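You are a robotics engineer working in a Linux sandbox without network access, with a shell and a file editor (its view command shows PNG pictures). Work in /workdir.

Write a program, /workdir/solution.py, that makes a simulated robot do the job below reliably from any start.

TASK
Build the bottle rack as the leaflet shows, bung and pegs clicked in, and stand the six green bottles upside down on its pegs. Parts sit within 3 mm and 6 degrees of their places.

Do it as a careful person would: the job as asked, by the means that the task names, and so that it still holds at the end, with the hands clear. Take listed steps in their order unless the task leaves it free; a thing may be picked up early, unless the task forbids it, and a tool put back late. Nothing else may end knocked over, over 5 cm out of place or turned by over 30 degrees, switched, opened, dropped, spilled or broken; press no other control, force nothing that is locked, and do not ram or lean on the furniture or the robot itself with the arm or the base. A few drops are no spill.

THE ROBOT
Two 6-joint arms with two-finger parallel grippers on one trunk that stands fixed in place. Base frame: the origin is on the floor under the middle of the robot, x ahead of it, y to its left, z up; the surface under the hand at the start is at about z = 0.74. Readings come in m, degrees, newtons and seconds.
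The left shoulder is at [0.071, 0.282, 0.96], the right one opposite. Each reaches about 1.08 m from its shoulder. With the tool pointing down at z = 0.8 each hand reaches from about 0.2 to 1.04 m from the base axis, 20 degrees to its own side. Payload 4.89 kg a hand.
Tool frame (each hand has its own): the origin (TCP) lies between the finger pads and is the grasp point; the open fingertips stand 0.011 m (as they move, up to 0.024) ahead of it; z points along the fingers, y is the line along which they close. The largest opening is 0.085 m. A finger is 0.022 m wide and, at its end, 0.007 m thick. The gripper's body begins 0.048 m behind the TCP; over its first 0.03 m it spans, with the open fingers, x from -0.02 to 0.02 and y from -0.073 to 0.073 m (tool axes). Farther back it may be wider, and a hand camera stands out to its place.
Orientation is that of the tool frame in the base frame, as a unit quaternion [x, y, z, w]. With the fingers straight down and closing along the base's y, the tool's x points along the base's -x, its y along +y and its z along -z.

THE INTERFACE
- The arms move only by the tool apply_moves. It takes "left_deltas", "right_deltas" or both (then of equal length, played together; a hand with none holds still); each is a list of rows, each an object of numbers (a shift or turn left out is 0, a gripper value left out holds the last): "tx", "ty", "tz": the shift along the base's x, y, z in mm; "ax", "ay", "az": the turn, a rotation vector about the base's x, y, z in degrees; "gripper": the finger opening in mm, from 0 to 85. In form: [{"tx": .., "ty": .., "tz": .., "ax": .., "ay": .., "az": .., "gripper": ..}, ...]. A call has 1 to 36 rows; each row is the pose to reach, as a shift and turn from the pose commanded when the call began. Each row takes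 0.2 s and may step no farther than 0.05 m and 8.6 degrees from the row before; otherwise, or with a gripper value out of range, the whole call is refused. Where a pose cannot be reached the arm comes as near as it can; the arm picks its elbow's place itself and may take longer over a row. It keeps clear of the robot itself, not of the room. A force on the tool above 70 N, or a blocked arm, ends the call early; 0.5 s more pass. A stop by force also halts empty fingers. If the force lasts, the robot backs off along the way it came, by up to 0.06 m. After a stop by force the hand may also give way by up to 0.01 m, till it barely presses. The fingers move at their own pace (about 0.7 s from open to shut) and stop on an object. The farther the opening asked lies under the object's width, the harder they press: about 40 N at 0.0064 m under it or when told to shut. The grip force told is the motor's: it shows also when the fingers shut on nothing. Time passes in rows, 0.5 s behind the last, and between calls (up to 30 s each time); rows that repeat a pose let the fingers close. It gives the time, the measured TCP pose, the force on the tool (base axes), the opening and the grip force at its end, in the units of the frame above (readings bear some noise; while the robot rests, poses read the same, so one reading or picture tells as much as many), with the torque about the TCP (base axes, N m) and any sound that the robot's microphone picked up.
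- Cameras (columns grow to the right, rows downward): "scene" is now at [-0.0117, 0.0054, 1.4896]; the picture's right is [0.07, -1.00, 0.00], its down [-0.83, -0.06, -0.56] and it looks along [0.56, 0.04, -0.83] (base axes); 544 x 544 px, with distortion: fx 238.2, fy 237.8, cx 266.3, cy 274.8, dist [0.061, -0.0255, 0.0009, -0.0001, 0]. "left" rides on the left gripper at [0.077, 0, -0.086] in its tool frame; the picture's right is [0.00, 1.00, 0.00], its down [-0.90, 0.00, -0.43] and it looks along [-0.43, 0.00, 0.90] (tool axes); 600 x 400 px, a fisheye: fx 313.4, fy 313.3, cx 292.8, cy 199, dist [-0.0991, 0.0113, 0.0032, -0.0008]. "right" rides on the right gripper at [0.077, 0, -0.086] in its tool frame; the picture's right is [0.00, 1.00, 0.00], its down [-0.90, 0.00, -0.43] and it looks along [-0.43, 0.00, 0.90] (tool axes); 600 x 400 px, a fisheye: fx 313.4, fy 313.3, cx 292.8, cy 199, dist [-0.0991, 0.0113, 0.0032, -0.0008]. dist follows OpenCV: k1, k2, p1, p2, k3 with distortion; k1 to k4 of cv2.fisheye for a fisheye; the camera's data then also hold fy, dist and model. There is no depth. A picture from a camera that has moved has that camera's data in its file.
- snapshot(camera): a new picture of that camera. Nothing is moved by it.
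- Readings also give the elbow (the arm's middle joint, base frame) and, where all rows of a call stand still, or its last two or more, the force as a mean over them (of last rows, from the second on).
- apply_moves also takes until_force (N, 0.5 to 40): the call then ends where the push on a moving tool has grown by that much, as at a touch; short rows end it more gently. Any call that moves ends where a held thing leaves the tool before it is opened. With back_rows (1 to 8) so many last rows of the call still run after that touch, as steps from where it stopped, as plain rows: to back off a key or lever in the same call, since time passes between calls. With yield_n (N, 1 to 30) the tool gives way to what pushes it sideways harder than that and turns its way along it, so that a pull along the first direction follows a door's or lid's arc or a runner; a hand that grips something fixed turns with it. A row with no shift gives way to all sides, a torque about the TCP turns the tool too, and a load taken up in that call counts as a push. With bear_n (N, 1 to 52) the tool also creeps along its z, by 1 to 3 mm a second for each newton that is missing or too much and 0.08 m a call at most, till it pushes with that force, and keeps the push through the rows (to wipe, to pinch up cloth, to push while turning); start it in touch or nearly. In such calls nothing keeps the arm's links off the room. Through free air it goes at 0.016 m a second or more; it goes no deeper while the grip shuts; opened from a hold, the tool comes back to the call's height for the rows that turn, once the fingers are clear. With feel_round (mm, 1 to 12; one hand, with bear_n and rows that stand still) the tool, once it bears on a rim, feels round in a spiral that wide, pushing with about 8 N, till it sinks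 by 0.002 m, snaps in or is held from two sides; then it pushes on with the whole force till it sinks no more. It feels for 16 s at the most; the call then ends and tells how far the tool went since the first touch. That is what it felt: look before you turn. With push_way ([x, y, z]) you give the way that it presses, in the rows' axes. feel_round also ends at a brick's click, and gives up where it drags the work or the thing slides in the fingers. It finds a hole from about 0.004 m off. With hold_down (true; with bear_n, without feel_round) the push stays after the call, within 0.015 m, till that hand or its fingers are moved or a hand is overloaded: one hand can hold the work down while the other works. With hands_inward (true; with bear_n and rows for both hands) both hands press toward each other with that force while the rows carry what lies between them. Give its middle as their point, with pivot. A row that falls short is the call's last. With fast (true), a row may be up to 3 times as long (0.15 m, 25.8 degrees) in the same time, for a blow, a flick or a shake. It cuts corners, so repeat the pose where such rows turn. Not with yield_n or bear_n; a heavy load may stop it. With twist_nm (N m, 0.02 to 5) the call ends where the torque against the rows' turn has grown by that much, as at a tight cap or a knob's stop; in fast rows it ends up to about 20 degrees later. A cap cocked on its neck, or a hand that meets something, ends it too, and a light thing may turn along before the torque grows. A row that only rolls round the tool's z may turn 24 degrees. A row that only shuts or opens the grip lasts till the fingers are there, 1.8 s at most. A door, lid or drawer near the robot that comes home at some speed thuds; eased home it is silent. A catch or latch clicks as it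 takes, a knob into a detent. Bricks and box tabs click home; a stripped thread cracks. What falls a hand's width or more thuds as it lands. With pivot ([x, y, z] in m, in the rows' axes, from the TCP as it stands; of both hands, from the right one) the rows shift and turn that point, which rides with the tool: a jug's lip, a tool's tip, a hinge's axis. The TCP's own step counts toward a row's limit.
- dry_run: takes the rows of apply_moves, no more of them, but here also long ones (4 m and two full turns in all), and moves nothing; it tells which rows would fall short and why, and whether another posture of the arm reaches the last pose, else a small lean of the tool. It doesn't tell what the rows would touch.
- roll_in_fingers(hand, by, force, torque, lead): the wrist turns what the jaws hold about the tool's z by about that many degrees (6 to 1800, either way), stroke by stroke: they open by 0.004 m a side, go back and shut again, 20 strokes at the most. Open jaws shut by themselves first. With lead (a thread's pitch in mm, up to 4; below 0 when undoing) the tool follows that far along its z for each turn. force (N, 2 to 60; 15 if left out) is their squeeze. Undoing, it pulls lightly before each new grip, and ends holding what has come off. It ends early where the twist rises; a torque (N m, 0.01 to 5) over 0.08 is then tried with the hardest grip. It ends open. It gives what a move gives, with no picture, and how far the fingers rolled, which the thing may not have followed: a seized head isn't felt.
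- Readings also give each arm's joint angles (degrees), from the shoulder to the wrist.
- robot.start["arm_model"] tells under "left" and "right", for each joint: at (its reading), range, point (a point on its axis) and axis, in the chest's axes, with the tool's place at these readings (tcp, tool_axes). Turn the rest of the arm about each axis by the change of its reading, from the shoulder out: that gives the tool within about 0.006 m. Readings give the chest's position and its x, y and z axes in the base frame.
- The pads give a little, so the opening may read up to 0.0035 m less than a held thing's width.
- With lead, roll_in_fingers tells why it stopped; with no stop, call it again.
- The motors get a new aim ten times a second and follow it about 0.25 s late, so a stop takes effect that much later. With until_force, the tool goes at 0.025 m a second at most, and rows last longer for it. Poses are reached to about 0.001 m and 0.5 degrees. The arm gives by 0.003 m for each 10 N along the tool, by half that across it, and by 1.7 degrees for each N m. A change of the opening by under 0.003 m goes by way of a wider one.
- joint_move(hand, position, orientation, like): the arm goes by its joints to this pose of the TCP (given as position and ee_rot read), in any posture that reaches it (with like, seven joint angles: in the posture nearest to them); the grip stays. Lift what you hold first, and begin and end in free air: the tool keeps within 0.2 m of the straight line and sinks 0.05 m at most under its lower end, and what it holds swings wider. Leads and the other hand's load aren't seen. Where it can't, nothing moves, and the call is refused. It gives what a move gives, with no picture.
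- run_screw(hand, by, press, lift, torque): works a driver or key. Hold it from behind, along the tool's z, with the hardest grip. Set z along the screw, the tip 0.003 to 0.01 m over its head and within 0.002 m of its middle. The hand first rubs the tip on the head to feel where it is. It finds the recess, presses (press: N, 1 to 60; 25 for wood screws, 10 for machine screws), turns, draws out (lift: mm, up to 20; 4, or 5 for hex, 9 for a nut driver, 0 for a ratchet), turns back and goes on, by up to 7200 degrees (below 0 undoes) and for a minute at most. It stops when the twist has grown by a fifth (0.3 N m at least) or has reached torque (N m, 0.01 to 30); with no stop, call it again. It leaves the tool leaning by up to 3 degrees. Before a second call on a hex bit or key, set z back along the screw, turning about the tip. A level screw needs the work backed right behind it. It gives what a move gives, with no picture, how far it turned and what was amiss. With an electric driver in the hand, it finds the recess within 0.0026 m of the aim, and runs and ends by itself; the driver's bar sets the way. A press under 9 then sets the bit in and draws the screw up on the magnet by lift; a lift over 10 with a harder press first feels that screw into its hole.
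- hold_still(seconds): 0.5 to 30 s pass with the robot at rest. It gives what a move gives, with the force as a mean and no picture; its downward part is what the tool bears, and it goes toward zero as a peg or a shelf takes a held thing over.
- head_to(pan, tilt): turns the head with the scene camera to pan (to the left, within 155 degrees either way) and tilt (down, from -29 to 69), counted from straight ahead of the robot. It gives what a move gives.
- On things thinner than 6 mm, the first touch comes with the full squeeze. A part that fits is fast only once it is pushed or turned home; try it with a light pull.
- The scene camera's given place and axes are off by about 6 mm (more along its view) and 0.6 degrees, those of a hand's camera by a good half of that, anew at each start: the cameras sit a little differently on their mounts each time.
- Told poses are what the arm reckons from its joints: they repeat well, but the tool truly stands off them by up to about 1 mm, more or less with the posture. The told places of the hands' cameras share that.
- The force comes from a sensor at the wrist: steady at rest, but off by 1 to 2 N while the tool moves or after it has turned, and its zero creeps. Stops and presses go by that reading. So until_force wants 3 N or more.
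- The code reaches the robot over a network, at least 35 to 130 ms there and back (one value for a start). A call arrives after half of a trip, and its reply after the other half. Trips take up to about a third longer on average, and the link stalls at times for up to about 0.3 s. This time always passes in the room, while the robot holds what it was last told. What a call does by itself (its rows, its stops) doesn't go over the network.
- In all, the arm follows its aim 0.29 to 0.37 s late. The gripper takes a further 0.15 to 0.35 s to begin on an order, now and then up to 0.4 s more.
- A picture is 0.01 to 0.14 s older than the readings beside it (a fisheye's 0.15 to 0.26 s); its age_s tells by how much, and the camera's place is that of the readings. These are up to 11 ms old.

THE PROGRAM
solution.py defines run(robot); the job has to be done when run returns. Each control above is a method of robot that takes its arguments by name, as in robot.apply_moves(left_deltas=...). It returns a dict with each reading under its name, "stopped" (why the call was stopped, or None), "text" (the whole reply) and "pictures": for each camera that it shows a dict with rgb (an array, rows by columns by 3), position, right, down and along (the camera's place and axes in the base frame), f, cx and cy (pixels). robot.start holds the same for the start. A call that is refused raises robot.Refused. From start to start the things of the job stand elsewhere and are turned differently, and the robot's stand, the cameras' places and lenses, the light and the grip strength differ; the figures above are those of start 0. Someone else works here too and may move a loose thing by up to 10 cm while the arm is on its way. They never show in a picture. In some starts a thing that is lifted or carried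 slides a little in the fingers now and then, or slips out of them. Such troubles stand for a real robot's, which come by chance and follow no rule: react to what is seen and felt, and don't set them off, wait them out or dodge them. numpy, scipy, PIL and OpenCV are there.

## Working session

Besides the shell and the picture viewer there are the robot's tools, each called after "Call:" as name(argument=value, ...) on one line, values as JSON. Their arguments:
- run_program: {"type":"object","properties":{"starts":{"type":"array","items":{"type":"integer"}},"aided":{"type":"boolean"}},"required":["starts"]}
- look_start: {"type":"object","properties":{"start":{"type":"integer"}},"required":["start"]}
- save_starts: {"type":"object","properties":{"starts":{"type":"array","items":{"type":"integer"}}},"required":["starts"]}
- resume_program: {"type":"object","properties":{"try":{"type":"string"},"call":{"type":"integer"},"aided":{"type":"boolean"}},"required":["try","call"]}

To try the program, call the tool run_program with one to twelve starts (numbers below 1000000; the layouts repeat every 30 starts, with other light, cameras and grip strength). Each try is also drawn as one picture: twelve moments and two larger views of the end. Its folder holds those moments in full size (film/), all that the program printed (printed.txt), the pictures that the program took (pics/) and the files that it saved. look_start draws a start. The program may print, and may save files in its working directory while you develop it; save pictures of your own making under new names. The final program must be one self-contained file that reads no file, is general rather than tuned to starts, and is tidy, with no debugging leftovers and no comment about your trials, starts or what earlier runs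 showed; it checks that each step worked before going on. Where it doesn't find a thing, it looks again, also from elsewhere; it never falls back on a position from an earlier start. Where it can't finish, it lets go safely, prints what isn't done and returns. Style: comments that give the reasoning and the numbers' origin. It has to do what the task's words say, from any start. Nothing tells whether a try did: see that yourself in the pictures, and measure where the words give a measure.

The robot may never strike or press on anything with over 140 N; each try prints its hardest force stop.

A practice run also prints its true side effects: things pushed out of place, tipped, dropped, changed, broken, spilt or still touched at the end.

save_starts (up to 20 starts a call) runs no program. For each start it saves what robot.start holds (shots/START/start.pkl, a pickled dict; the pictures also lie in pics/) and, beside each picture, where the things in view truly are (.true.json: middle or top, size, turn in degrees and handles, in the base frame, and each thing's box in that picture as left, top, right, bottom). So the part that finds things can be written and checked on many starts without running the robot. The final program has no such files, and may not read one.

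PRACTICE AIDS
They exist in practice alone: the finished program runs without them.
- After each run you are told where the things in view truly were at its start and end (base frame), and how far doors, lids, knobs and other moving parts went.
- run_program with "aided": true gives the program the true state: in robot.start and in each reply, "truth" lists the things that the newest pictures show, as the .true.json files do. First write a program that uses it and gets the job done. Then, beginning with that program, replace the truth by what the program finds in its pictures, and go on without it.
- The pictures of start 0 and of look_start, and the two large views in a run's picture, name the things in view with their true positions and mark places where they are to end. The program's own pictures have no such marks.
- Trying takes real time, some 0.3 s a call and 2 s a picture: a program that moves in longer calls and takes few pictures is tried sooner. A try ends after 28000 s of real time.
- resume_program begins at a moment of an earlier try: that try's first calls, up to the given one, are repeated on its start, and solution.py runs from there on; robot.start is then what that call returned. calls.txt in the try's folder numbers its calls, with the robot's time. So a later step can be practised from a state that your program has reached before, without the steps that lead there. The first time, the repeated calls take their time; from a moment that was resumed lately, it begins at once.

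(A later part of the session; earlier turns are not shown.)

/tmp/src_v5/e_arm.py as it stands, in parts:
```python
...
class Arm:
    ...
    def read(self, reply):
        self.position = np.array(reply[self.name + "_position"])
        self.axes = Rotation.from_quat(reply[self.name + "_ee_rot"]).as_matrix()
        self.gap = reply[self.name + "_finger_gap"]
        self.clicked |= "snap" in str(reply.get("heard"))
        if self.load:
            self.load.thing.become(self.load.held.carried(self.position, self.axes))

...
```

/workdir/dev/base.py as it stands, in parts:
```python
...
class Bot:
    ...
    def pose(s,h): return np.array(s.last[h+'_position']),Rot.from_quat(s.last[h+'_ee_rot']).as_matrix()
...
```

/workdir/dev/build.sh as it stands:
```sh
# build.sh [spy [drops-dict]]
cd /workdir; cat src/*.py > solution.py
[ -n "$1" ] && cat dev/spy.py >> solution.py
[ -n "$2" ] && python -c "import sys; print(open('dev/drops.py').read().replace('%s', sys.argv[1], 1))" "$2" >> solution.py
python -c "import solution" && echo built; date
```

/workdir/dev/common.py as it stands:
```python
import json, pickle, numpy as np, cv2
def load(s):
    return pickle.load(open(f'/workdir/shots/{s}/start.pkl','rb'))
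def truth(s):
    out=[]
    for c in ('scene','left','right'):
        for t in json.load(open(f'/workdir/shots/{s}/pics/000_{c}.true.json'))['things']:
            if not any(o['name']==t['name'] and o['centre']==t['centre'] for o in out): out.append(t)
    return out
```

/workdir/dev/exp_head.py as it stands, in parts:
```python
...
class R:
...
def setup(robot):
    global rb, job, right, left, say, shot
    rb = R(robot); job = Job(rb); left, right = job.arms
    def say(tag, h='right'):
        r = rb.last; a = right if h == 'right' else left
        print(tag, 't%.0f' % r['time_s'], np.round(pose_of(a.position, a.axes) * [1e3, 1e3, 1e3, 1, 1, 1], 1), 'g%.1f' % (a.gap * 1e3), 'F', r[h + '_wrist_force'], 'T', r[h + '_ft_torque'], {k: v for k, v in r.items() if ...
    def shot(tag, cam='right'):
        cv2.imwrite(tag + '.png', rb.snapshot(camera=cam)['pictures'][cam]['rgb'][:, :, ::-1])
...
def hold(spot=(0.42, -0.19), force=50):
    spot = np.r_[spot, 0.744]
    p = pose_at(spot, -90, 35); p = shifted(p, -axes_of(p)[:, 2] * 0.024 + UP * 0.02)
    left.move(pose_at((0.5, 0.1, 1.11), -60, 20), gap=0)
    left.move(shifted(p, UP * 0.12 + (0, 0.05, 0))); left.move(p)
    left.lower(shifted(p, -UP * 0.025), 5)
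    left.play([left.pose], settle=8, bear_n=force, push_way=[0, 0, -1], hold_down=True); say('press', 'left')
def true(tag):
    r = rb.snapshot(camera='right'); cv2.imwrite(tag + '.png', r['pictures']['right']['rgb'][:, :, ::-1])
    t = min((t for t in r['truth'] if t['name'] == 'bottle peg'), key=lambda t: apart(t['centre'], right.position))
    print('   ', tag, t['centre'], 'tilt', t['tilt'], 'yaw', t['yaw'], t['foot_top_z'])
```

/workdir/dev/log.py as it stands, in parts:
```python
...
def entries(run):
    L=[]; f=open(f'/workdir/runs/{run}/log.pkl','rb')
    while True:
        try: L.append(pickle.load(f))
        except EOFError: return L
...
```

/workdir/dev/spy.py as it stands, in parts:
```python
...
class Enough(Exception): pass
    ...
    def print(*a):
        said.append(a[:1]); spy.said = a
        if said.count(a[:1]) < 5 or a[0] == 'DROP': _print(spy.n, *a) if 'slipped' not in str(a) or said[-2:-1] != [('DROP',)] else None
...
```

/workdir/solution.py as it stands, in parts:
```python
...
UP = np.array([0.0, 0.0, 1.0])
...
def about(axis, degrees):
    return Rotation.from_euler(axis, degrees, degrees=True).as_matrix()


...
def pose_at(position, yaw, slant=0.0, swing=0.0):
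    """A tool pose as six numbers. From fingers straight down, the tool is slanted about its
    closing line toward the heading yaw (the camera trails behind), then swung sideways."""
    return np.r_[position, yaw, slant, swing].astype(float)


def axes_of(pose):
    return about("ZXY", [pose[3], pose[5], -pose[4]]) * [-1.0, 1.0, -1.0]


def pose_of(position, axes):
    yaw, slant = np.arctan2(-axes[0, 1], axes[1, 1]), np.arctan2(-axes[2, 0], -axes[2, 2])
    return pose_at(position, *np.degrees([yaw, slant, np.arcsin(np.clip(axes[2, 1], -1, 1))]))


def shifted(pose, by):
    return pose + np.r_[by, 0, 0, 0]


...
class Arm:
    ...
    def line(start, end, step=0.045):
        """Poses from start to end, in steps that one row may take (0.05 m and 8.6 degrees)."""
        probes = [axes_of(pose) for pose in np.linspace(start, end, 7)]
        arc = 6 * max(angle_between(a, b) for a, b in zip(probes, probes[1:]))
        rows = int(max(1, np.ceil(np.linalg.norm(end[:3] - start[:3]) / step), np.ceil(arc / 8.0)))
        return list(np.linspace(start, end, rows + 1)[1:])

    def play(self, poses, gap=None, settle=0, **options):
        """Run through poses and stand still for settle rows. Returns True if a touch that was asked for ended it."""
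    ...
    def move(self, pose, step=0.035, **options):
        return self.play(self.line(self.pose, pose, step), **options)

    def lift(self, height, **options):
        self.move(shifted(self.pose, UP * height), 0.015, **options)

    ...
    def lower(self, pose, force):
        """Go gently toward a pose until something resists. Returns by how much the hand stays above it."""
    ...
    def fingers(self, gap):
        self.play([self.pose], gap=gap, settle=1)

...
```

Call:
resume_program(try="026_start124", call=121, aided=true)

```text
start 124: the program crashed; ended at 269 s after 17 calls; force stops 1, the hardest at 70 N; side effects: drier tray right is still touched; drier peg1 is still touched; picture: runs/030_start124/film.png
truly, at the start (base frame, m): drip pan middle [0.57, 0.158, 0.749], turned -86.0 degrees; peg rail middle [0.535, -0.098, 0.755], turned 0.0 degrees; peg rail middle [0.681, -0.363, 0.751], turned 0.0 degrees; stubby beer bottle middle [0.426, 0.52, 0.819], turned -92.0 degrees; stubby beer bottle middle [0.413, 0.431, 0.819], turned -102.0 degrees; stubby beer bottle middle [0.524, 0.438, 0.819], turned -151.0 degrees; stubby beer bottle middle [0.401, 0.236, 0.815], turned 142.0 degrees; stubby beer bottle middle [0.671, 0.566, 0.819], turned 104.0 degrees; stubby beer bottle middle [0.634, 0.416, 0.819], turned -65.0 degrees; drain bung middle [0.396, -0.202, 0.756], turned -176.0 degrees; bottle peg middle [0.37, -0.254, 0.785], turned -135.0 degrees; bottle peg middle [0.377, -0.388, 0.78], turned 2.0 degrees; bottle peg middle [0.369, 0.093, 0.78], turned 51.0 degrees; bottle peg middle [0.451, -0.175, 0.784], turned 87.0 degrees; bottle peg middle [0.751, -0.163, 0.78], turned -162.0 degrees; bottle peg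 middle [0.881, -0.205, 0.78], turned 14.0 degrees
truly, at the end (base frame, m): drip pan middle [0.571, 0.158, 0.749], turned -86.0 degrees; peg rail middle [0.623, 0.162, 0.755], turned 95.0 degrees; peg rail middle [0.519, 0.154, 0.755], turned 94.0 degrees; stubby beer bottle middle [0.426, 0.52, 0.819], turned -92.0 degrees; stubby beer bottle middle [0.413, 0.431, 0.819], turned -102.0 degrees; stubby beer bottle middle [0.524, 0.438, 0.819], turned -151.0 degrees; stubby beer bottle middle [0.401, 0.236, 0.815], turned 142.0 degrees; stubby beer bottle middle [0.671, 0.566, 0.819], turned 104.0 degrees; stubby beer bottle middle [0.634, 0.416, 0.819], turned -65.0 degrees; drain bung middle [0.574, 0.112, 0.757], turned 169.0 degrees; bottle peg middle [0.36, -0.254, 0.785], turned -140.0 degrees; bottle peg middle [0.377, -0.388, 0.78], turned 2.0 degrees; bottle peg middle [0.615, 0.253, 0.798], turned 47.0 degrees; bottle peg middle [0.631, 0.069, 0.799], turned 82.0 degrees; bottle peg middle [0.623, 0.162, 0.798], turned -147.0 degrees; bottle peg middle [0.881, -0.205, 0.78], turned 14.0 degrees
grip t250 [ 371.7 -256.   812.4  -29.7   24.9    0.3] g14.7 F [0.5, 0.5, -0.8] T [-0.02, -0.05, 0.04] {'right_mean force': [0.24, 0.31, -0.68]}  
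press t262 [ 419.9 -176.2  769.5  -90.1   36.4    0.5] g0.0 F [-8.1, 5.4, 48.9] T [-0.18, 0.2, -0.11] {'left_mean force': [-7.45, 5.7, 43.06]}  
lever 4 t264 [ 370.8 -256.1  812.4  -29.9   25.9    0.8] g14.7 F [12.4, 0.3, 0.0] T [-0.02, -0.36, -0.01] {'right_mean force': [12.22, 0.48, 0.07]}  
    b0 [0.369, -0.254, 0.785] tilt 4 yaw -135.0 [0.744, 0.826]
lever 8 t265 [ 366.7 -256.1  812.5  -30.3   26.     0.9] g14.7 F [13.1, -0.5, -0.6] T [-0.05, -0.45, -0.24] {'right_mean force': [12.97, -0.38, -0.02]}  
    b1 [0.365, -0.254, 0.785] tilt 4 yaw -136.0 [0.743, 0.826]
lever 12 t266 [ 365.3 -255.8  812.3  -30.3   26.6    1.3] g14.7 F [22.2, -0.6, 1.1] T [-0.03, -0.56, -0.23] {'right_mean force': [23.5, -0.85, -0.06]}  
    b2 [0.364, -0.254, 0.785] tilt 5 yaw -136.0 [0.743, 0.826]
lever 16 t268 [ 360.1 -255.7  812.6  -30.3   26.3    1.4] g14.7 F [21.6, 1.3, 2.5] T [-0.11, -0.36, -0.23] {'right_mean force': [22.77, 1.2, 2.66]}  
    b3 [0.359, -0.254, 0.785] tilt 5 yaw -138.0 [0.743, 0.827]
Traceback (most recent call last):
  File "solution.py", line 1584, in run
    right.move(np.r_[pivot + T @ lever, home[3:]], settle=2); say('lever %d' % a)
    ~~~~~~~~~~^^^^^^^^^^^^^^^^^^^^^^^^^^^^^^^^^^^^^^^^^^^^^^
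  File "solution.py", line 852, in move
    return self.play(self.line(self.pose, pose, step), **options)
           ~~~~~~~~~^^^^^^^^^^^^^^^^^^^^^^^^^^^^^^^^^^^^^^^^^^^^^
  File "solution.py", line 839, in play
    raise Setback(stopped or "the %s arm fell short" % self.name)
<run_path>.Setback: stopped in row 2 (right hand): the force on the tool passed its limit at 70 N (the readings are from after the stop); the commanded pose is now the measured one
```

```bash
cd /workdir && cat > dev/exp.py <<'E'
def run(robot):
    setup(robot)
    right.lift(-0.012)
    right.fingers(0); say('grip')
    hold((0.40, -0.195))
    true('a')
    right.lift(0.009, settle=2); say('up')
    home = right.pose.copy()
    pivot = np.array([0.372, -0.254, 0.757])
    lever = home[:3] - pivot
    for k, (axis, amp) in enumerate([(about('z', -30) @ (1, 0, 0), 12), (about('z', -30) @ (0, 1, 0), 8), (UP, 20), (about('z', -30) @ (1, 0, 0), 20)]):
        P = []; cur = right.pose
        for a in (amp, -amp) * 4 + (0,):
            T = Rotation.from_rotvec(axis * a, degrees=True).as_matrix()
            nxt = pose_of(pivot + T @ lever, T @ axes_of(home)); P += right.line(cur, nxt); cur = nxt
        try: right.play(P, settle=2)
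        except Exception as e: print(e)
        say('rock'); true('b%d' % k)
E
cat src/*.py dev/exp_head.py dev/exp.py > solution.py; python -c "import solution"
```

```text
(no output)
```

Call:
resume_program(try="026_start124", call=121, aided=true)

```text
start 124: the program ran to its end; ended at 273 s after 20 calls; force stops 0; side effects: drier tray right is still touched; drier peg1 is still touched; picture: runs/031_start124/film.png
truly, at the start (base frame, m): drip pan middle [0.57, 0.158, 0.749], turned -86.0 degrees; peg rail middle [0.535, -0.098, 0.755], turned 0.0 degrees; peg rail middle [0.681, -0.363, 0.751], turned 0.0 degrees; stubby beer bottle middle [0.426, 0.52, 0.819], turned -92.0 degrees; stubby beer bottle middle [0.413, 0.431, 0.819], turned -102.0 degrees; stubby beer bottle middle [0.524, 0.438, 0.819], turned -151.0 degrees; stubby beer bottle middle [0.401, 0.236, 0.815], turned 142.0 degrees; stubby beer bottle middle [0.671, 0.566, 0.819], turned 104.0 degrees; stubby beer bottle middle [0.634, 0.416, 0.819], turned -65.0 degrees; drain bung middle [0.396, -0.202, 0.756], turned -176.0 degrees; bottle peg middle [0.37, -0.254, 0.785], turned -135.0 degrees; bottle peg middle [0.377, -0.388, 0.78], turned 2.0 degrees; bottle peg middle [0.369, 0.093, 0.78], turned 51.0 degrees; bottle peg middle [0.451, -0.175, 0.784], turned 87.0 degrees; bottle peg middle [0.751, -0.163, 0.78], turned -162.0 degrees; bottle peg middle [0.881, -0.205, 0.78], turned 14.0 degrees
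truly, at the end (base frame, m): drip pan middle [0.571, 0.158, 0.749], turned -86.0 degrees; peg rail middle [0.623, 0.162, 0.755], turned 95.0 degrees; peg rail middle [0.519, 0.154, 0.755], turned 94.0 degrees; stubby beer bottle middle [0.426, 0.52, 0.819], turned -92.0 degrees; stubby beer bottle middle [0.413, 0.431, 0.819], turned -102.0 degrees; stubby beer bottle middle [0.524, 0.438, 0.819], turned -151.0 degrees; stubby beer bottle middle [0.401, 0.236, 0.815], turned 142.0 degrees; stubby beer bottle middle [0.671, 0.566, 0.819], turned 104.0 degrees; stubby beer bottle middle [0.634, 0.416, 0.819], turned -65.0 degrees; drain bung middle [0.574, 0.112, 0.757], turned 169.0 degrees; bottle peg middle [0.37, -0.256, 0.786], turned -136.0 degrees; bottle peg middle [0.377, -0.388, 0.78], turned 2.0 degrees; bottle peg middle [0.615, 0.253, 0.798], turned 47.0 degrees; bottle peg middle [0.631, 0.069, 0.799], turned 82.0 degrees; bottle peg middle [0.623, 0.162, 0.798], turned -147.0 degrees; bottle peg middle [0.881, -0.205, 0.78], turned 14.0 degrees
grip t250 [ 372.1 -255.7  788.5  -29.8   25.1    0.6] g14.7 F [0.2, 1.1, -0.5] T [0.14, -0.13, 0.06] {'right_mean force': [0.01, 0.44, -0.3]}  
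press t262 [ 399.8 -180.8  769.6  -90.2   36.3    0.4] g0.0 F [-8.1, 6.7, 48.6] T [-0.23, 0.2, 0.06] {'left_mean force': [-7.61, 7.12, 43.03]}  
    a [0.369, -0.255, 0.785] tilt 3 yaw -135.0 [0.744, 0.826]
up t264 [ 372.1 -256.2  788.6  -29.8   25.3    0.4] g14.7 F [6.1, 0.6, -27.8] T [0.0, -0.42, 0.01] {'right_mean force': [5.72, 0.75, -27.62]}  
the right arm fell short
rock t265 [ 370.1 -260.3  788.8  -29.8   25.     5.1] g15.9 F [5.6, 3.3, -21.7] T [-1.02, 0.52, -0.14] {}  
    b0 [0.368, -0.258, 0.785] tilt 5 yaw -135.0 [0.743, 0.827]
rock t271 [ 372.  -257.2  802.5  -30.1   26.3    1.8] g14.7 F [2.2, -6.7, -14.8] T [-0.49, -0.34, 0.03] {'right_mean force': [1.57, -5.82, -15.43]}  
    b1 [0.37, -0.256, 0.786] tilt 3 yaw -136.0 [0.745, 0.827]
row 1 steps farther than a row can; nothing moved
rock t272 [ 372.5 -256.8  803.1  -14.7   25.2    1.8] g14.7 F [4.9, -1.5, -15.2] T [-0.22, -0.13, -0.14] {}  
    b2 [0.37, -0.256, 0.786] tilt 4 yaw -136.0 [0.744, 0.827]
row 1 steps farther than a row can; nothing moved
rock t273 [ 372.8 -256.9  803.2  -14.3   25.4    1.8] g14.7 F [10.5, -3.3, -23.5] T [-0.26, -0.53, -0.1] {}  
    b3 [0.37, -0.256, 0.786] tilt 4 yaw -136.0 [0.744, 0.827]
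```

```bash
cd /workdir && cat > dev/exp.py <<'E'
def run(robot):
    setup(robot)
    right.lift(0.02)
    right.move(np.r_[right.pose[:3], -10, 25, 0])
    right.fingers(0); say('grip')
    p = pose_at((0.735, -0.254, 0.767), 0, 0)
    left.move(pose_at((0.55, 0.0, 1.13), -30, 0), gap=0)
    left.move(pose_at((0.66, -0.254, 1.10), -30, 0))
    left.move(shifted(p, UP * 0.05)); left.move(p); say('left', 'left')
    for k in range(30):
        right.move(shifted(right.pose, (0.004 if k > 2 else 0.008, 0, 0)), settle=2)
        f = np.linalg.norm(rb.last['right_wrist_force'])
        if f > 8: say('push'); true('b%d' % k)
        if f > 52: break
    shot('s', 'scene')
E
cat src/*.py dev/exp_head.py dev/exp.py > solution.py; python -c "import solution"
```

```text
(no output)
```

Call:
resume_program(try="026_start124", call=121, aided=true)

```text
start 124: the program crashed; ended at 257 s after 5 calls; force stops 0; side effects: drier peg1 is still touched; picture: runs/032_start124/film.png
truly, at the start (base frame, m): drip pan middle [0.57, 0.158, 0.749], turned -86.0 degrees; peg rail middle [0.535, -0.098, 0.755], turned 0.0 degrees; peg rail middle [0.681, -0.363, 0.751], turned 0.0 degrees; stubby beer bottle middle [0.426, 0.52, 0.819], turned -92.0 degrees; stubby beer bottle middle [0.413, 0.431, 0.819], turned -102.0 degrees; stubby beer bottle middle [0.524, 0.438, 0.819], turned -151.0 degrees; stubby beer bottle middle [0.401, 0.236, 0.815], turned 142.0 degrees; stubby beer bottle middle [0.671, 0.566, 0.819], turned 104.0 degrees; stubby beer bottle middle [0.634, 0.416, 0.819], turned -65.0 degrees; drain bung middle [0.396, -0.202, 0.756], turned -176.0 degrees; bottle peg middle [0.37, -0.254, 0.785], turned -135.0 degrees; bottle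 peg middle [0.377, -0.388, 0.78], turned 2.0 degrees; bottle peg middle [0.369, 0.093, 0.78], turned 51.0 degrees; bottle peg middle [0.451, -0.175, 0.784], turned 87.0 degrees; bottle peg middle [0.751, -0.163, 0.78], turned -162.0 degrees; bottle peg middle [0.881, -0.205, 0.78], turned 14.0 degrees
truly, at the end (base frame, m): drip pan middle [0.571, 0.158, 0.749], turned -86.0 degrees; peg rail middle [0.623, 0.162, 0.755], turned 95.0 degrees; peg rail middle [0.519, 0.154, 0.755], turned 94.0 degrees; stubby beer bottle middle [0.426, 0.52, 0.819], turned -92.0 degrees; stubby beer bottle middle [0.413, 0.431, 0.819], turned -102.0 degrees; stubby beer bottle middle [0.524, 0.438, 0.819], turned -151.0 degrees; stubby beer bottle middle [0.401, 0.236, 0.815], turned 142.0 degrees; stubby beer bottle middle [0.671, 0.566, 0.819], turned 104.0 degrees; stubby beer bottle middle [0.634, 0.416, 0.819], turned -65.0 degrees; drain bung middle [0.574, 0.112, 0.757], turned 169.0 degrees; bottle peg middle [0.37, -0.255, 0.785], turned -135.0 degrees; bottle peg middle [0.377, -0.388, 0.78], turned 2.0 degrees; bottle peg middle [0.615, 0.253, 0.798], turned 47.0 degrees; bottle peg middle [0.631, 0.069, 0.799], turned 82.0 degrees; bottle peg middle [0.623, 0.162, 0.798], turned -147.0 degrees; bottle peg middle [0.881, -0.205, 0.78], turned 14.0 degrees
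grip t252 [ 372.5 -255.5  820.7  -10.2   25.    -0.3] g14.7 F [0.5, -0.2, 0.4] T [0.03, 0.12, -0.01] {'right_mean force': [0.59, -0.22, 0.09]}  
Traceback (most recent call last):
  File "solution.py", line 1580, in run
    left.move(pose_at((0.66, -0.254, 1.10), -30, 0))
    ~~~~~~~~~^^^^^^^^^^^^^^^^^^^^^^^^^^^^^^^^^^^^^^^
  File "solution.py", line 852, in move
    return self.play(self.line(self.pose, pose, step), **options)
           ~~~~~~~~~^^^^^^^^^^^^^^^^^^^^^^^^^^^^^^^^^^^^^^^^^^^^^
  File "solution.py", line 839, in play
    raise Setback(stopped or "the %s arm fell short" % self.name)
<run_path>.Setback: the left arm fell short
```

```bash
cd /workdir && sed -i 's/(0.55, 0.0, 1.13), -30, 0)/(0.55, 0.05, 1.05), -30, 15)/; s/(0.66, -0.254, 1.10), -30, 0)/(0.66, -0.2, 0.88), -40, 25)/; s/pose_at((0.735, -0.254, 0.767), 0, 0)/pose_at((0.728, -0.245, 0.768), -80, 25)/' dev/exp.py; cat src/*.py dev/exp_head.py dev/exp.py > solution.py; python -c "import solution"
```

```text
(no output)
```

Call:
resume_program(try="026_start124", call=121, aided=true)

```text
start 124: the program crashed; ended at 278 s after 27 calls; force stops 0; side effects: drier tray right is still touched; picture: runs/033_start124/film.png
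truly, at the start (base frame, m): drip pan middle [0.57, 0.158, 0.749], turned -86.0 degrees; peg rail middle [0.535, -0.098, 0.755], turned 0.0 degrees; peg rail middle [0.681, -0.363, 0.751], turned 0.0 degrees; stubby beer bottle middle [0.426, 0.52, 0.819], turned -92.0 degrees; stubby beer bottle middle [0.413, 0.431, 0.819], turned -102.0 degrees; stubby beer bottle middle [0.524, 0.438, 0.819], turned -151.0 degrees; stubby beer bottle middle [0.401, 0.236, 0.815], turned 142.0 degrees; stubby beer bottle middle [0.671, 0.566, 0.819], turned 104.0 degrees; stubby beer bottle middle [0.634, 0.416, 0.819], turned -65.0 degrees; drain bung middle [0.396, -0.202, 0.756], turned -176.0 degrees; bottle peg middle [0.37, -0.254, 0.785], turned -135.0 degrees; bottle peg middle [0.377, -0.388, 0.78], turned 2.0 degrees; bottle peg middle [0.369, 0.093, 0.78], turned 51.0 degrees; bottle peg middle [0.451, -0.175, 0.784], turned 87.0 degrees; bottle peg middle [0.751, -0.163, 0.78], turned -162.0 degrees; bottle peg middle [0.881, -0.205, 0.78], turned 14.0 degrees
truly, at the end (base frame, m): drip pan middle [0.571, 0.158, 0.749], turned -86.0 degrees; peg rail middle [0.623, 0.162, 0.755], turned 95.0 degrees; peg rail middle [0.519, 0.154, 0.755], turned 94.0 degrees; stubby beer bottle middle [0.426, 0.52, 0.819], turned -92.0 degrees; stubby beer bottle middle [0.413, 0.431, 0.819], turned -102.0 degrees; stubby beer bottle middle [0.524, 0.438, 0.819], turned -151.0 degrees; stubby beer bottle middle [0.401, 0.236, 0.815], turned 142.0 degrees; stubby beer bottle middle [0.671, 0.566, 0.819], turned 104.0 degrees; stubby beer bottle middle [0.634, 0.416, 0.819], turned -65.0 degrees; drain bung middle [0.574, 0.112, 0.757], turned 169.0 degrees; bottle peg middle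 [0.392, -0.252, 0.785], turned -135.0 degrees; bottle peg middle [0.377, -0.388, 0.78], turned 2.0 degrees; bottle peg middle [0.615, 0.253, 0.798], turned 47.0 degrees; bottle peg middle [0.631, 0.069, 0.799], turned 82.0 degrees; bottle peg middle [0.623, 0.162, 0.798], turned -147.0 degrees; bottle peg middle [0.881, -0.205, 0.78], turned 14.0 degrees
-0.4] g14.7 F [-12.6, -0.4, 1.6] T [0.09, 0.18, -0.02] {'right_mean force': [-12.45, -0.62, 2.15]}  
    b3 [0.393, -0.255, 0.785] tilt 2 yaw -134.0 [0.744, 0.826]
push t269 [ 398.9 -255.8  820.6  -10.1   24.2   -0.5] g14.7 F [-18.9, -0.8, 5.4] T [0.06, 0.38, -0.02] {'right_mean force': [-18.09, -0.55, 3.62]}  
    b4 [0.395, -0.256, 0.785] tilt 1 yaw -134.0 [0.745, 0.825]
push t270 [ 401.1 -255.8  820.7  -10.1   24.    -0.6] g14.7 F [-21.3, -0.9, 5.0] T [0.08, 0.38, -0.01] {'right_mean force': [-21.37, -0.82, 4.69]}  
    b5 [0.397, -0.255, 0.785] tilt 1 yaw -134.0 [0.745, 0.825]
push t271 [ 406.5 -255.6  820.6  -10.1   24.2   -0.5] g14.7 F [-21.1, -0.2, 5.5] T [-0.03, 0.4, -0.05] {'right_mean force': [-19.01, -0.8, 3.13]}  
    b6 [0.402, -0.255, 0.785] tilt 1 yaw -134.0 [0.745, 0.825]
push t273 [ 409.  -255.9  820.6  -10.1   23.9   -0.6] g14.7 F [-22.8, -0.5, 3.8] T [-0.02, 0.3, -0.04] {'right_mean force': [-23.62, -0.79, 4.2]}  
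    b7 [0.404, -0.255, 0.785] tilt 1 yaw -134.0 [0.745, 0.825]
push t274 [ 411.9 -255.7  820.2  -10.1   23.8   -0.6] g14.7 F [-27.0, -1.0, 4.8] T [0.02, 0.39, -0.02] {'right_mean force': [-26.94, -1.35, 4.84]}  
    b8 [0.406, -0.255, 0.785] tilt 1 yaw -134.0 [0.745, 0.825]
push t275 [ 414.5 -255.9  820.2  -10.1   23.7   -0.7] g14.4 F [-30.4, -1.9, 5.8] T [0.05, 0.48, -0.01] {'right_mean force': [-30.37, -1.8, 5.7]}  
    b9 [0.408, -0.255, 0.785] tilt 1 yaw -134.0 [0.745, 0.825]
push t276 [ 417.4 -255.9  819.8  -10.    23.5   -0.7] g14.4 F [-35.4, -1.9, 6.7] T [0.02, 0.44, -0.03] {'right_mean force': [-35.23, -1.99, 6.65]}  
    b10 [0.41, -0.255, 0.785] tilt 1 yaw -134.0 [0.744, 0.825]
Traceback (most recent call last):
  File "solution.py", line 1583, in run
    right.move(shifted(right.pose, (0.004 if k > 2 else 0.008, 0, 0)), settle=2)
    ~~~~~~~~~~^^^^^^^^^^^^^^^^^^^^^^^^^^^^^^^^^^^^^^^^^^^^^^^^^^^^^^^^^^^^^^^^^^
  File "solution.py", line 852, in move
    return self.play(self.line(self.pose, pose, step), **options)
           ~~~~~~~~~^^^^^^^^^^^^^^^^^^^^^^^^^^^^^^^^^^^^^^^^^^^^^
  File "solution.py", line 839, in play
    raise Setback(stopped or "the %s arm fell short" % self.name)
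<run_path>.Setback: stopped in row 3 (right hand): the held thing left the tool; the commanded pose is now the measured one
```

```bash
cd /workdir && cat > dev/exp.py <<'E'
def run(robot):
    setup(robot)
    right.lift(0.07)
    right.move(pose_at((0.3705, -0.2545, 0.87), -90, 0))
    right.move(pose_at((0.3685, -0.2545, 0.822), -90, 0))
    right.fingers(0); say('grip')
    p = pose_at((0.675, -0.24, 0.79), -90, 25)
    left.move(pose_at((0.55, 0.05, 1.05), -30, 15), gap=0)
    left.move(pose_at((0.66, -0.2, 0.88), -60, 25))
    left.move(p); left.lower(shifted(p, -UP * 0.03), 5); left.lift(-0.005); say('left', 'left')
    for k in range(30):
        right.move(shifted(right.pose, (-0.003, 0, 0)), settle=2)
        f = np.linalg.norm(rb.last['right_wrist_force'])
        if f > 20: say('push'); true('b%d' % k)
        if f > 52: break
    shot('s', 'scene')
E
cat src/*.py dev/exp_head.py dev/exp.py > solution.py; python -c "import solution"
```

```text
(no output)
```

Call:
resume_program(try="026_start124", call=121, aided=true)

```text
start 124: the program crashed; ended at 281 s after 23 calls; force stops 1, the hardest at 70 N; side effects: drier peg1 is still touched; drier tray right is still touched; picture: runs/034_start124/film.png
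truly, at the start (base frame, m): drip pan middle [0.57, 0.158, 0.749], turned -86.0 degrees; peg rail middle [0.535, -0.098, 0.755], turned 0.0 degrees; peg rail middle [0.681, -0.363, 0.751], turned 0.0 degrees; stubby beer bottle middle [0.426, 0.52, 0.819], turned -92.0 degrees; stubby beer bottle middle [0.413, 0.431, 0.819], turned -102.0 degrees; stubby beer bottle middle [0.524, 0.438, 0.819], turned -151.0 degrees; stubby beer bottle middle [0.401, 0.236, 0.815], turned 142.0 degrees; stubby beer bottle middle [0.671, 0.566, 0.819], turned 104.0 degrees; stubby beer bottle middle [0.634, 0.416, 0.819], turned -65.0 degrees; drain bung middle [0.396, -0.202, 0.756], turned -176.0 degrees; bottle peg middle [0.37, -0.254, 0.785], turned -135.0 degrees; bottle peg middle [0.377, -0.388, 0.78], turned 2.0 degrees; bottle peg middle [0.369, 0.093, 0.78], turned 51.0 degrees; bottle peg middle [0.451, -0.175, 0.784], turned 87.0 degrees; bottle peg middle [0.751, -0.163, 0.78], turned -162.0 degrees; bottle peg middle [0.881, -0.205, 0.78], turned 14.0 degrees
truly, at the end (base frame, m): drip pan middle [0.571, 0.158, 0.749], turned -86.0 degrees; peg rail middle [0.623, 0.162, 0.755], turned 95.0 degrees; peg rail middle [0.519, 0.154, 0.755], turned 94.0 degrees; stubby beer bottle middle [0.426, 0.52, 0.819], turned -92.0 degrees; stubby beer bottle middle [0.413, 0.431, 0.819], turned -102.0 degrees; stubby beer bottle middle [0.524, 0.438, 0.819], turned -151.0 degrees; stubby beer bottle middle [0.401, 0.236, 0.815], turned 142.0 degrees; stubby beer bottle middle [0.671, 0.566, 0.819], turned 104.0 degrees; stubby beer bottle middle [0.634, 0.416, 0.819], turned -65.0 degrees; drain bung middle [0.574, 0.112, 0.757], turned 169.0 degrees; bottle peg middle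 [0.349, -0.253, 0.787], turned -136.0 degrees; bottle peg middle [0.377, -0.388, 0.78], turned 2.0 degrees; bottle peg middle [0.615, 0.253, 0.798], turned 47.0 degrees; bottle peg middle [0.631, 0.069, 0.799], turned 82.0 degrees; bottle peg middle [0.623, 0.162, 0.798], turned -147.0 degrees; bottle peg middle [0.881, -0.205, 0.78], turned 14.0 degrees
grip t255 [ 368.6 -254.5  822.1  -89.8   -0.1   -0.2] g15.6 F [-0.6, 0.8, 0.5] T [-0.23, -0.18, 0.16] {'right_mean force': [-0.36, 0.75, 0.64]}  
left t267 [ 675.9 -239.3  770.1  -90.4   25.2   -0.2] g0.0 F [-2.1, 1.7, 8.8] T [-0.01, 0.06, -0.02] {}  
push t278 [ 349.  -254.1  823.1  -90.2   -0.2    1.8] g15.6 F [21.8, 1.0, 0.7] T [-0.17, -0.77, 0.05] {'right_mean force': [22.07, 0.8, 0.97]}  
    b8 [0.352, -0.254, 0.786] tilt 4 yaw -136.0 [0.745, 0.828]
push t279 [ 347.1 -254.4  823.   -90.2   -0.2    2.1] g15.6 F [26.5, 1.7, 0.3] T [-0.22, -0.81, 0.09] {'right_mean force': [26.08, 1.89, 0.23]}  
    b9 [0.35, -0.253, 0.786] tilt 5 yaw -136.0 [0.744, 0.828]
Traceback (most recent call last):
  File "solution.py", line 1584, in run
    right.move(shifted(right.pose, (-0.003, 0, 0)), settle=2)
    ~~~~~~~~~~^^^^^^^^^^^^^^^^^^^^^^^^^^^^^^^^^^^^^^^^^^^^^^^
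  File "solution.py", line 852, in move
    return self.play(self.line(self.pose, pose, step), **options)
           ~~~~~~~~~^^^^^^^^^^^^^^^^^^^^^^^^^^^^^^^^^^^^^^^^^^^^^
  File "solution.py", line 839, in play
    raise Setback(stopped or "the %s arm fell short" % self.name)
<run_path>.Setback: stopped in row 3 (right hand): the force on the tool passed its limit at 70 N (the readings are from after the stop); the commanded pose is now the measured one
```

```bash
cd /workdir
sh dev/build.sh; cat > /tmp/w.py <<'E'
__name__='x'
exec(open('/workdir/dev/log.py').read())
import glob,os,collections
D=collections.defaultdict(list)
for f in sorted(glob.glob('/workdir/runs/0[12]*/log.pkl')):
    run=f.split('/')[-2]
    if run[:3] in('017',): continue
    try: L=entries(run)
    except Exception as e: continue
    for a,b in zip(L,L[1:]):
        if 'grip' in a.get('stack',[]) and 'take' in a['stack'] and 'lift' in b['stack'] and not b['reply']['stopped']:
            h='left' if 'left_deltas' in a['kw'] else 'right'
            if h not in b['loads']: continue
            k=b['belief'][b['loads'][h]]
            m=a['reply'].get(h+'_mean force')
            D[k[0],k[2][2,2]>.99].append((b['reply'][h+'_wrist_force'][2]-m[2],b['reply'][h+'_wrist_force'][2],run,b['n']))
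for k,v in D.items():
    x=np.array([a[0] for a in v]); y=np.array([a[1] for a in v]); print(k,len(x),np.percentile(x,[0,2,10,50,90,100]).round(1),'abs',np.percentile(y,[0,2,10,50,90,100]).round(1),sorted(v)[:2])
E
python /tmp/w.py
```

```text
built
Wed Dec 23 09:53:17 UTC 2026
('bung', np.True_) 45 [-2.9 -2.5 -1.8 -0.8 -0.3  0. ] abs [-1.5 -1.2 -1.1 -0.5 -0.1  0.1] [(-2.92, -0.9, '018_start8', 19), (-2.4899999999999998, -0.3, '023_start32', 19)]
('rail', np.True_) 58 [-7.5 -5.8 -2.2 -1.6 -1.2 -0.7] abs [-2.3 -2.2 -1.7 -1.3 -0.9 -0.1] [(-7.46, -1.0, '024_start23', 57), (-6.21, -1.2, '024_start23', 86)]
('peg', np.True_) 118 [-1.7 -1.5 -1.2 -0.8 -0.2  0.8] abs [-1.8 -1.4 -1.1 -0.6 -0.1  0.7] [(-1.66, -1.2, '025_start52', 244), (-1.5899999999999999, -1.0, '025_start53', 90)]
('peg', np.False_) 14 [-1.6 -1.5 -1.3 -0.9  0.   0.2] abs [-1.  -1.  -0.9 -0.5 -0.3 -0.3] [(-1.5899999999999999, -1.0, '025_start27', 135), (-1.4300000000000002, -0.8, '025_start52', 111)]
('bottle', np.True_) 110 [-3.5 -3.1 -2.7 -2.3 -1.9 -1.1] abs [-3.1 -2.8 -2.5 -2.1 -1.7 -1.1] [(-3.49, -2.1, '018_start6', 128), (-3.21, -3.1, '025_start27', 276)]
('bottle', np.False_) 31 [-13.1  -7.9  -4.1  -2.6  -2.   -1.5] abs [-3.  -3.  -2.7 -2.2 -1.6 -1.4] [(-13.09, -2.6, '018_start11', 346), (-4.48, -2.0, '025_start47', 262)]
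('bung', np.False_) 18 [-4.2 -3.5 -1.5 -0.7 -0.1 -0. ] abs [-3.2 -2.5 -1.  -0.6 -0.1  0.3] [(-4.2, -3.2, '023_start80', 61), (-2.16, -0.9, '023_start41', 110)]
```

```bash
cd /workdir && cat > /tmp/w.py <<'E'
__name__='x'
exec(open('/workdir/dev/log.py').read())
import glob,os,collections
D=collections.defaultdict(list)
for f in sorted(glob.glob('/workdir/runs/0[12]*/log.pkl')):
    run=f.split('/')[-2]
    if run[:3] in('017',): continue
    try: L=entries(run)
    except Exception as e: continue
    for i,(a,b) in enumerate(zip(L,L[1:])):
        if 'grip' in a.get('stack',[]) and 'take' in a['stack'] and 'lift' in b['stack'] and not b['reply']['stopped']:
            h='left' if 'left_deltas' in a['kw'] else 'right'
            if h not in b['loads']: continue
            k=b['belief'][b['loads'][h]]
            m=next(e for e in L[i::-1] if 'travel' in e['stack'])['reply'].get(h+'_mean force')
            if m is None: print('no mean',run,i); continue
            D[k[0],k[2][2,2]>.99].append((round(b['reply'][h+'_wrist_force'][2]-m[2],1),b['reply'][h+'_wrist_force'][2],run,b['n']))
for k,v in D.items():
    x=np.array([a[0] for a in v]); y=np.array([a[1] for a in v]); print(k,len(x),np.percentile(x,[0,2,10,50,90,100]).round(1),'abs',np.percentile(y,[0,2,10,50,90,100]).round(1),sorted(v)[:2])
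E
python /tmp/w.py; grep -n "mean force\|wrist_force" dev/mock.py
```

```text
('bung', np.True_) 45 [-2.5 -2.5 -1.7 -0.7  0.2  1.8] abs [-1.5 -1.2 -1.1 -0.5 -0.1  0.1] [(-2.5, -0.7, '018_start4', 19), (-2.5, -0.5, '023_start36', 37)]
('rail', np.True_) 58 [-5.3 -4.9 -2.7 -1.  -0.   2.2] abs [-2.3 -2.2 -1.7 -1.3 -0.9 -0.1] [(-5.3, -1.1, '025_start47', 47), (-5.1, -1.4, '018_start12', 62)]
('peg', np.True_) 118 [-6.8 -2.8 -1.7 -0.7  0.4  2.8] abs [-1.8 -1.4 -1.1 -0.6 -0.1  0.7] [(-6.8, -0.5, '025_start46', 207), (-3.3, -0.4, '025_start54', 68)]
('peg', np.False_) 14 [-4.5 -4.1 -2.5 -1.3  1.5  3. ] abs [-1.  -1.  -0.9 -0.5 -0.3 -0.3] [(-4.5, -0.4, '025_start47', 167), (-2.8, -0.5, '025_start52', 194)]
('bottle', np.True_) 110 [-6.2 -3.7 -3.2 -2.3 -1.3  0.2] abs [-3.1 -2.8 -2.5 -2.1 -1.7 -1.1] [(-6.2, -2.3, '025_start52', 416), (-3.9, -2.6, '018_start2', 310)]
('bottle', np.False_) 31 [-3.7 -3.5 -3.2 -2.2 -0.5  3.1] abs [-3.  -3.  -2.7 -2.2 -1.6 -1.4] [(-3.7, -2.9, '025_start48', 402), (-3.4, -2.0, '025_start47', 262)]
('bung', np.False_) 18 [-3.9 -3.4 -2.2 -0.7  1.1  2.7] abs [-3.2 -2.5 -1.  -0.6 -0.1  0.3] [(-3.9, -3.2, '023_start80', 61), (-2.5, -0.2, '023_start39', 41)]
```

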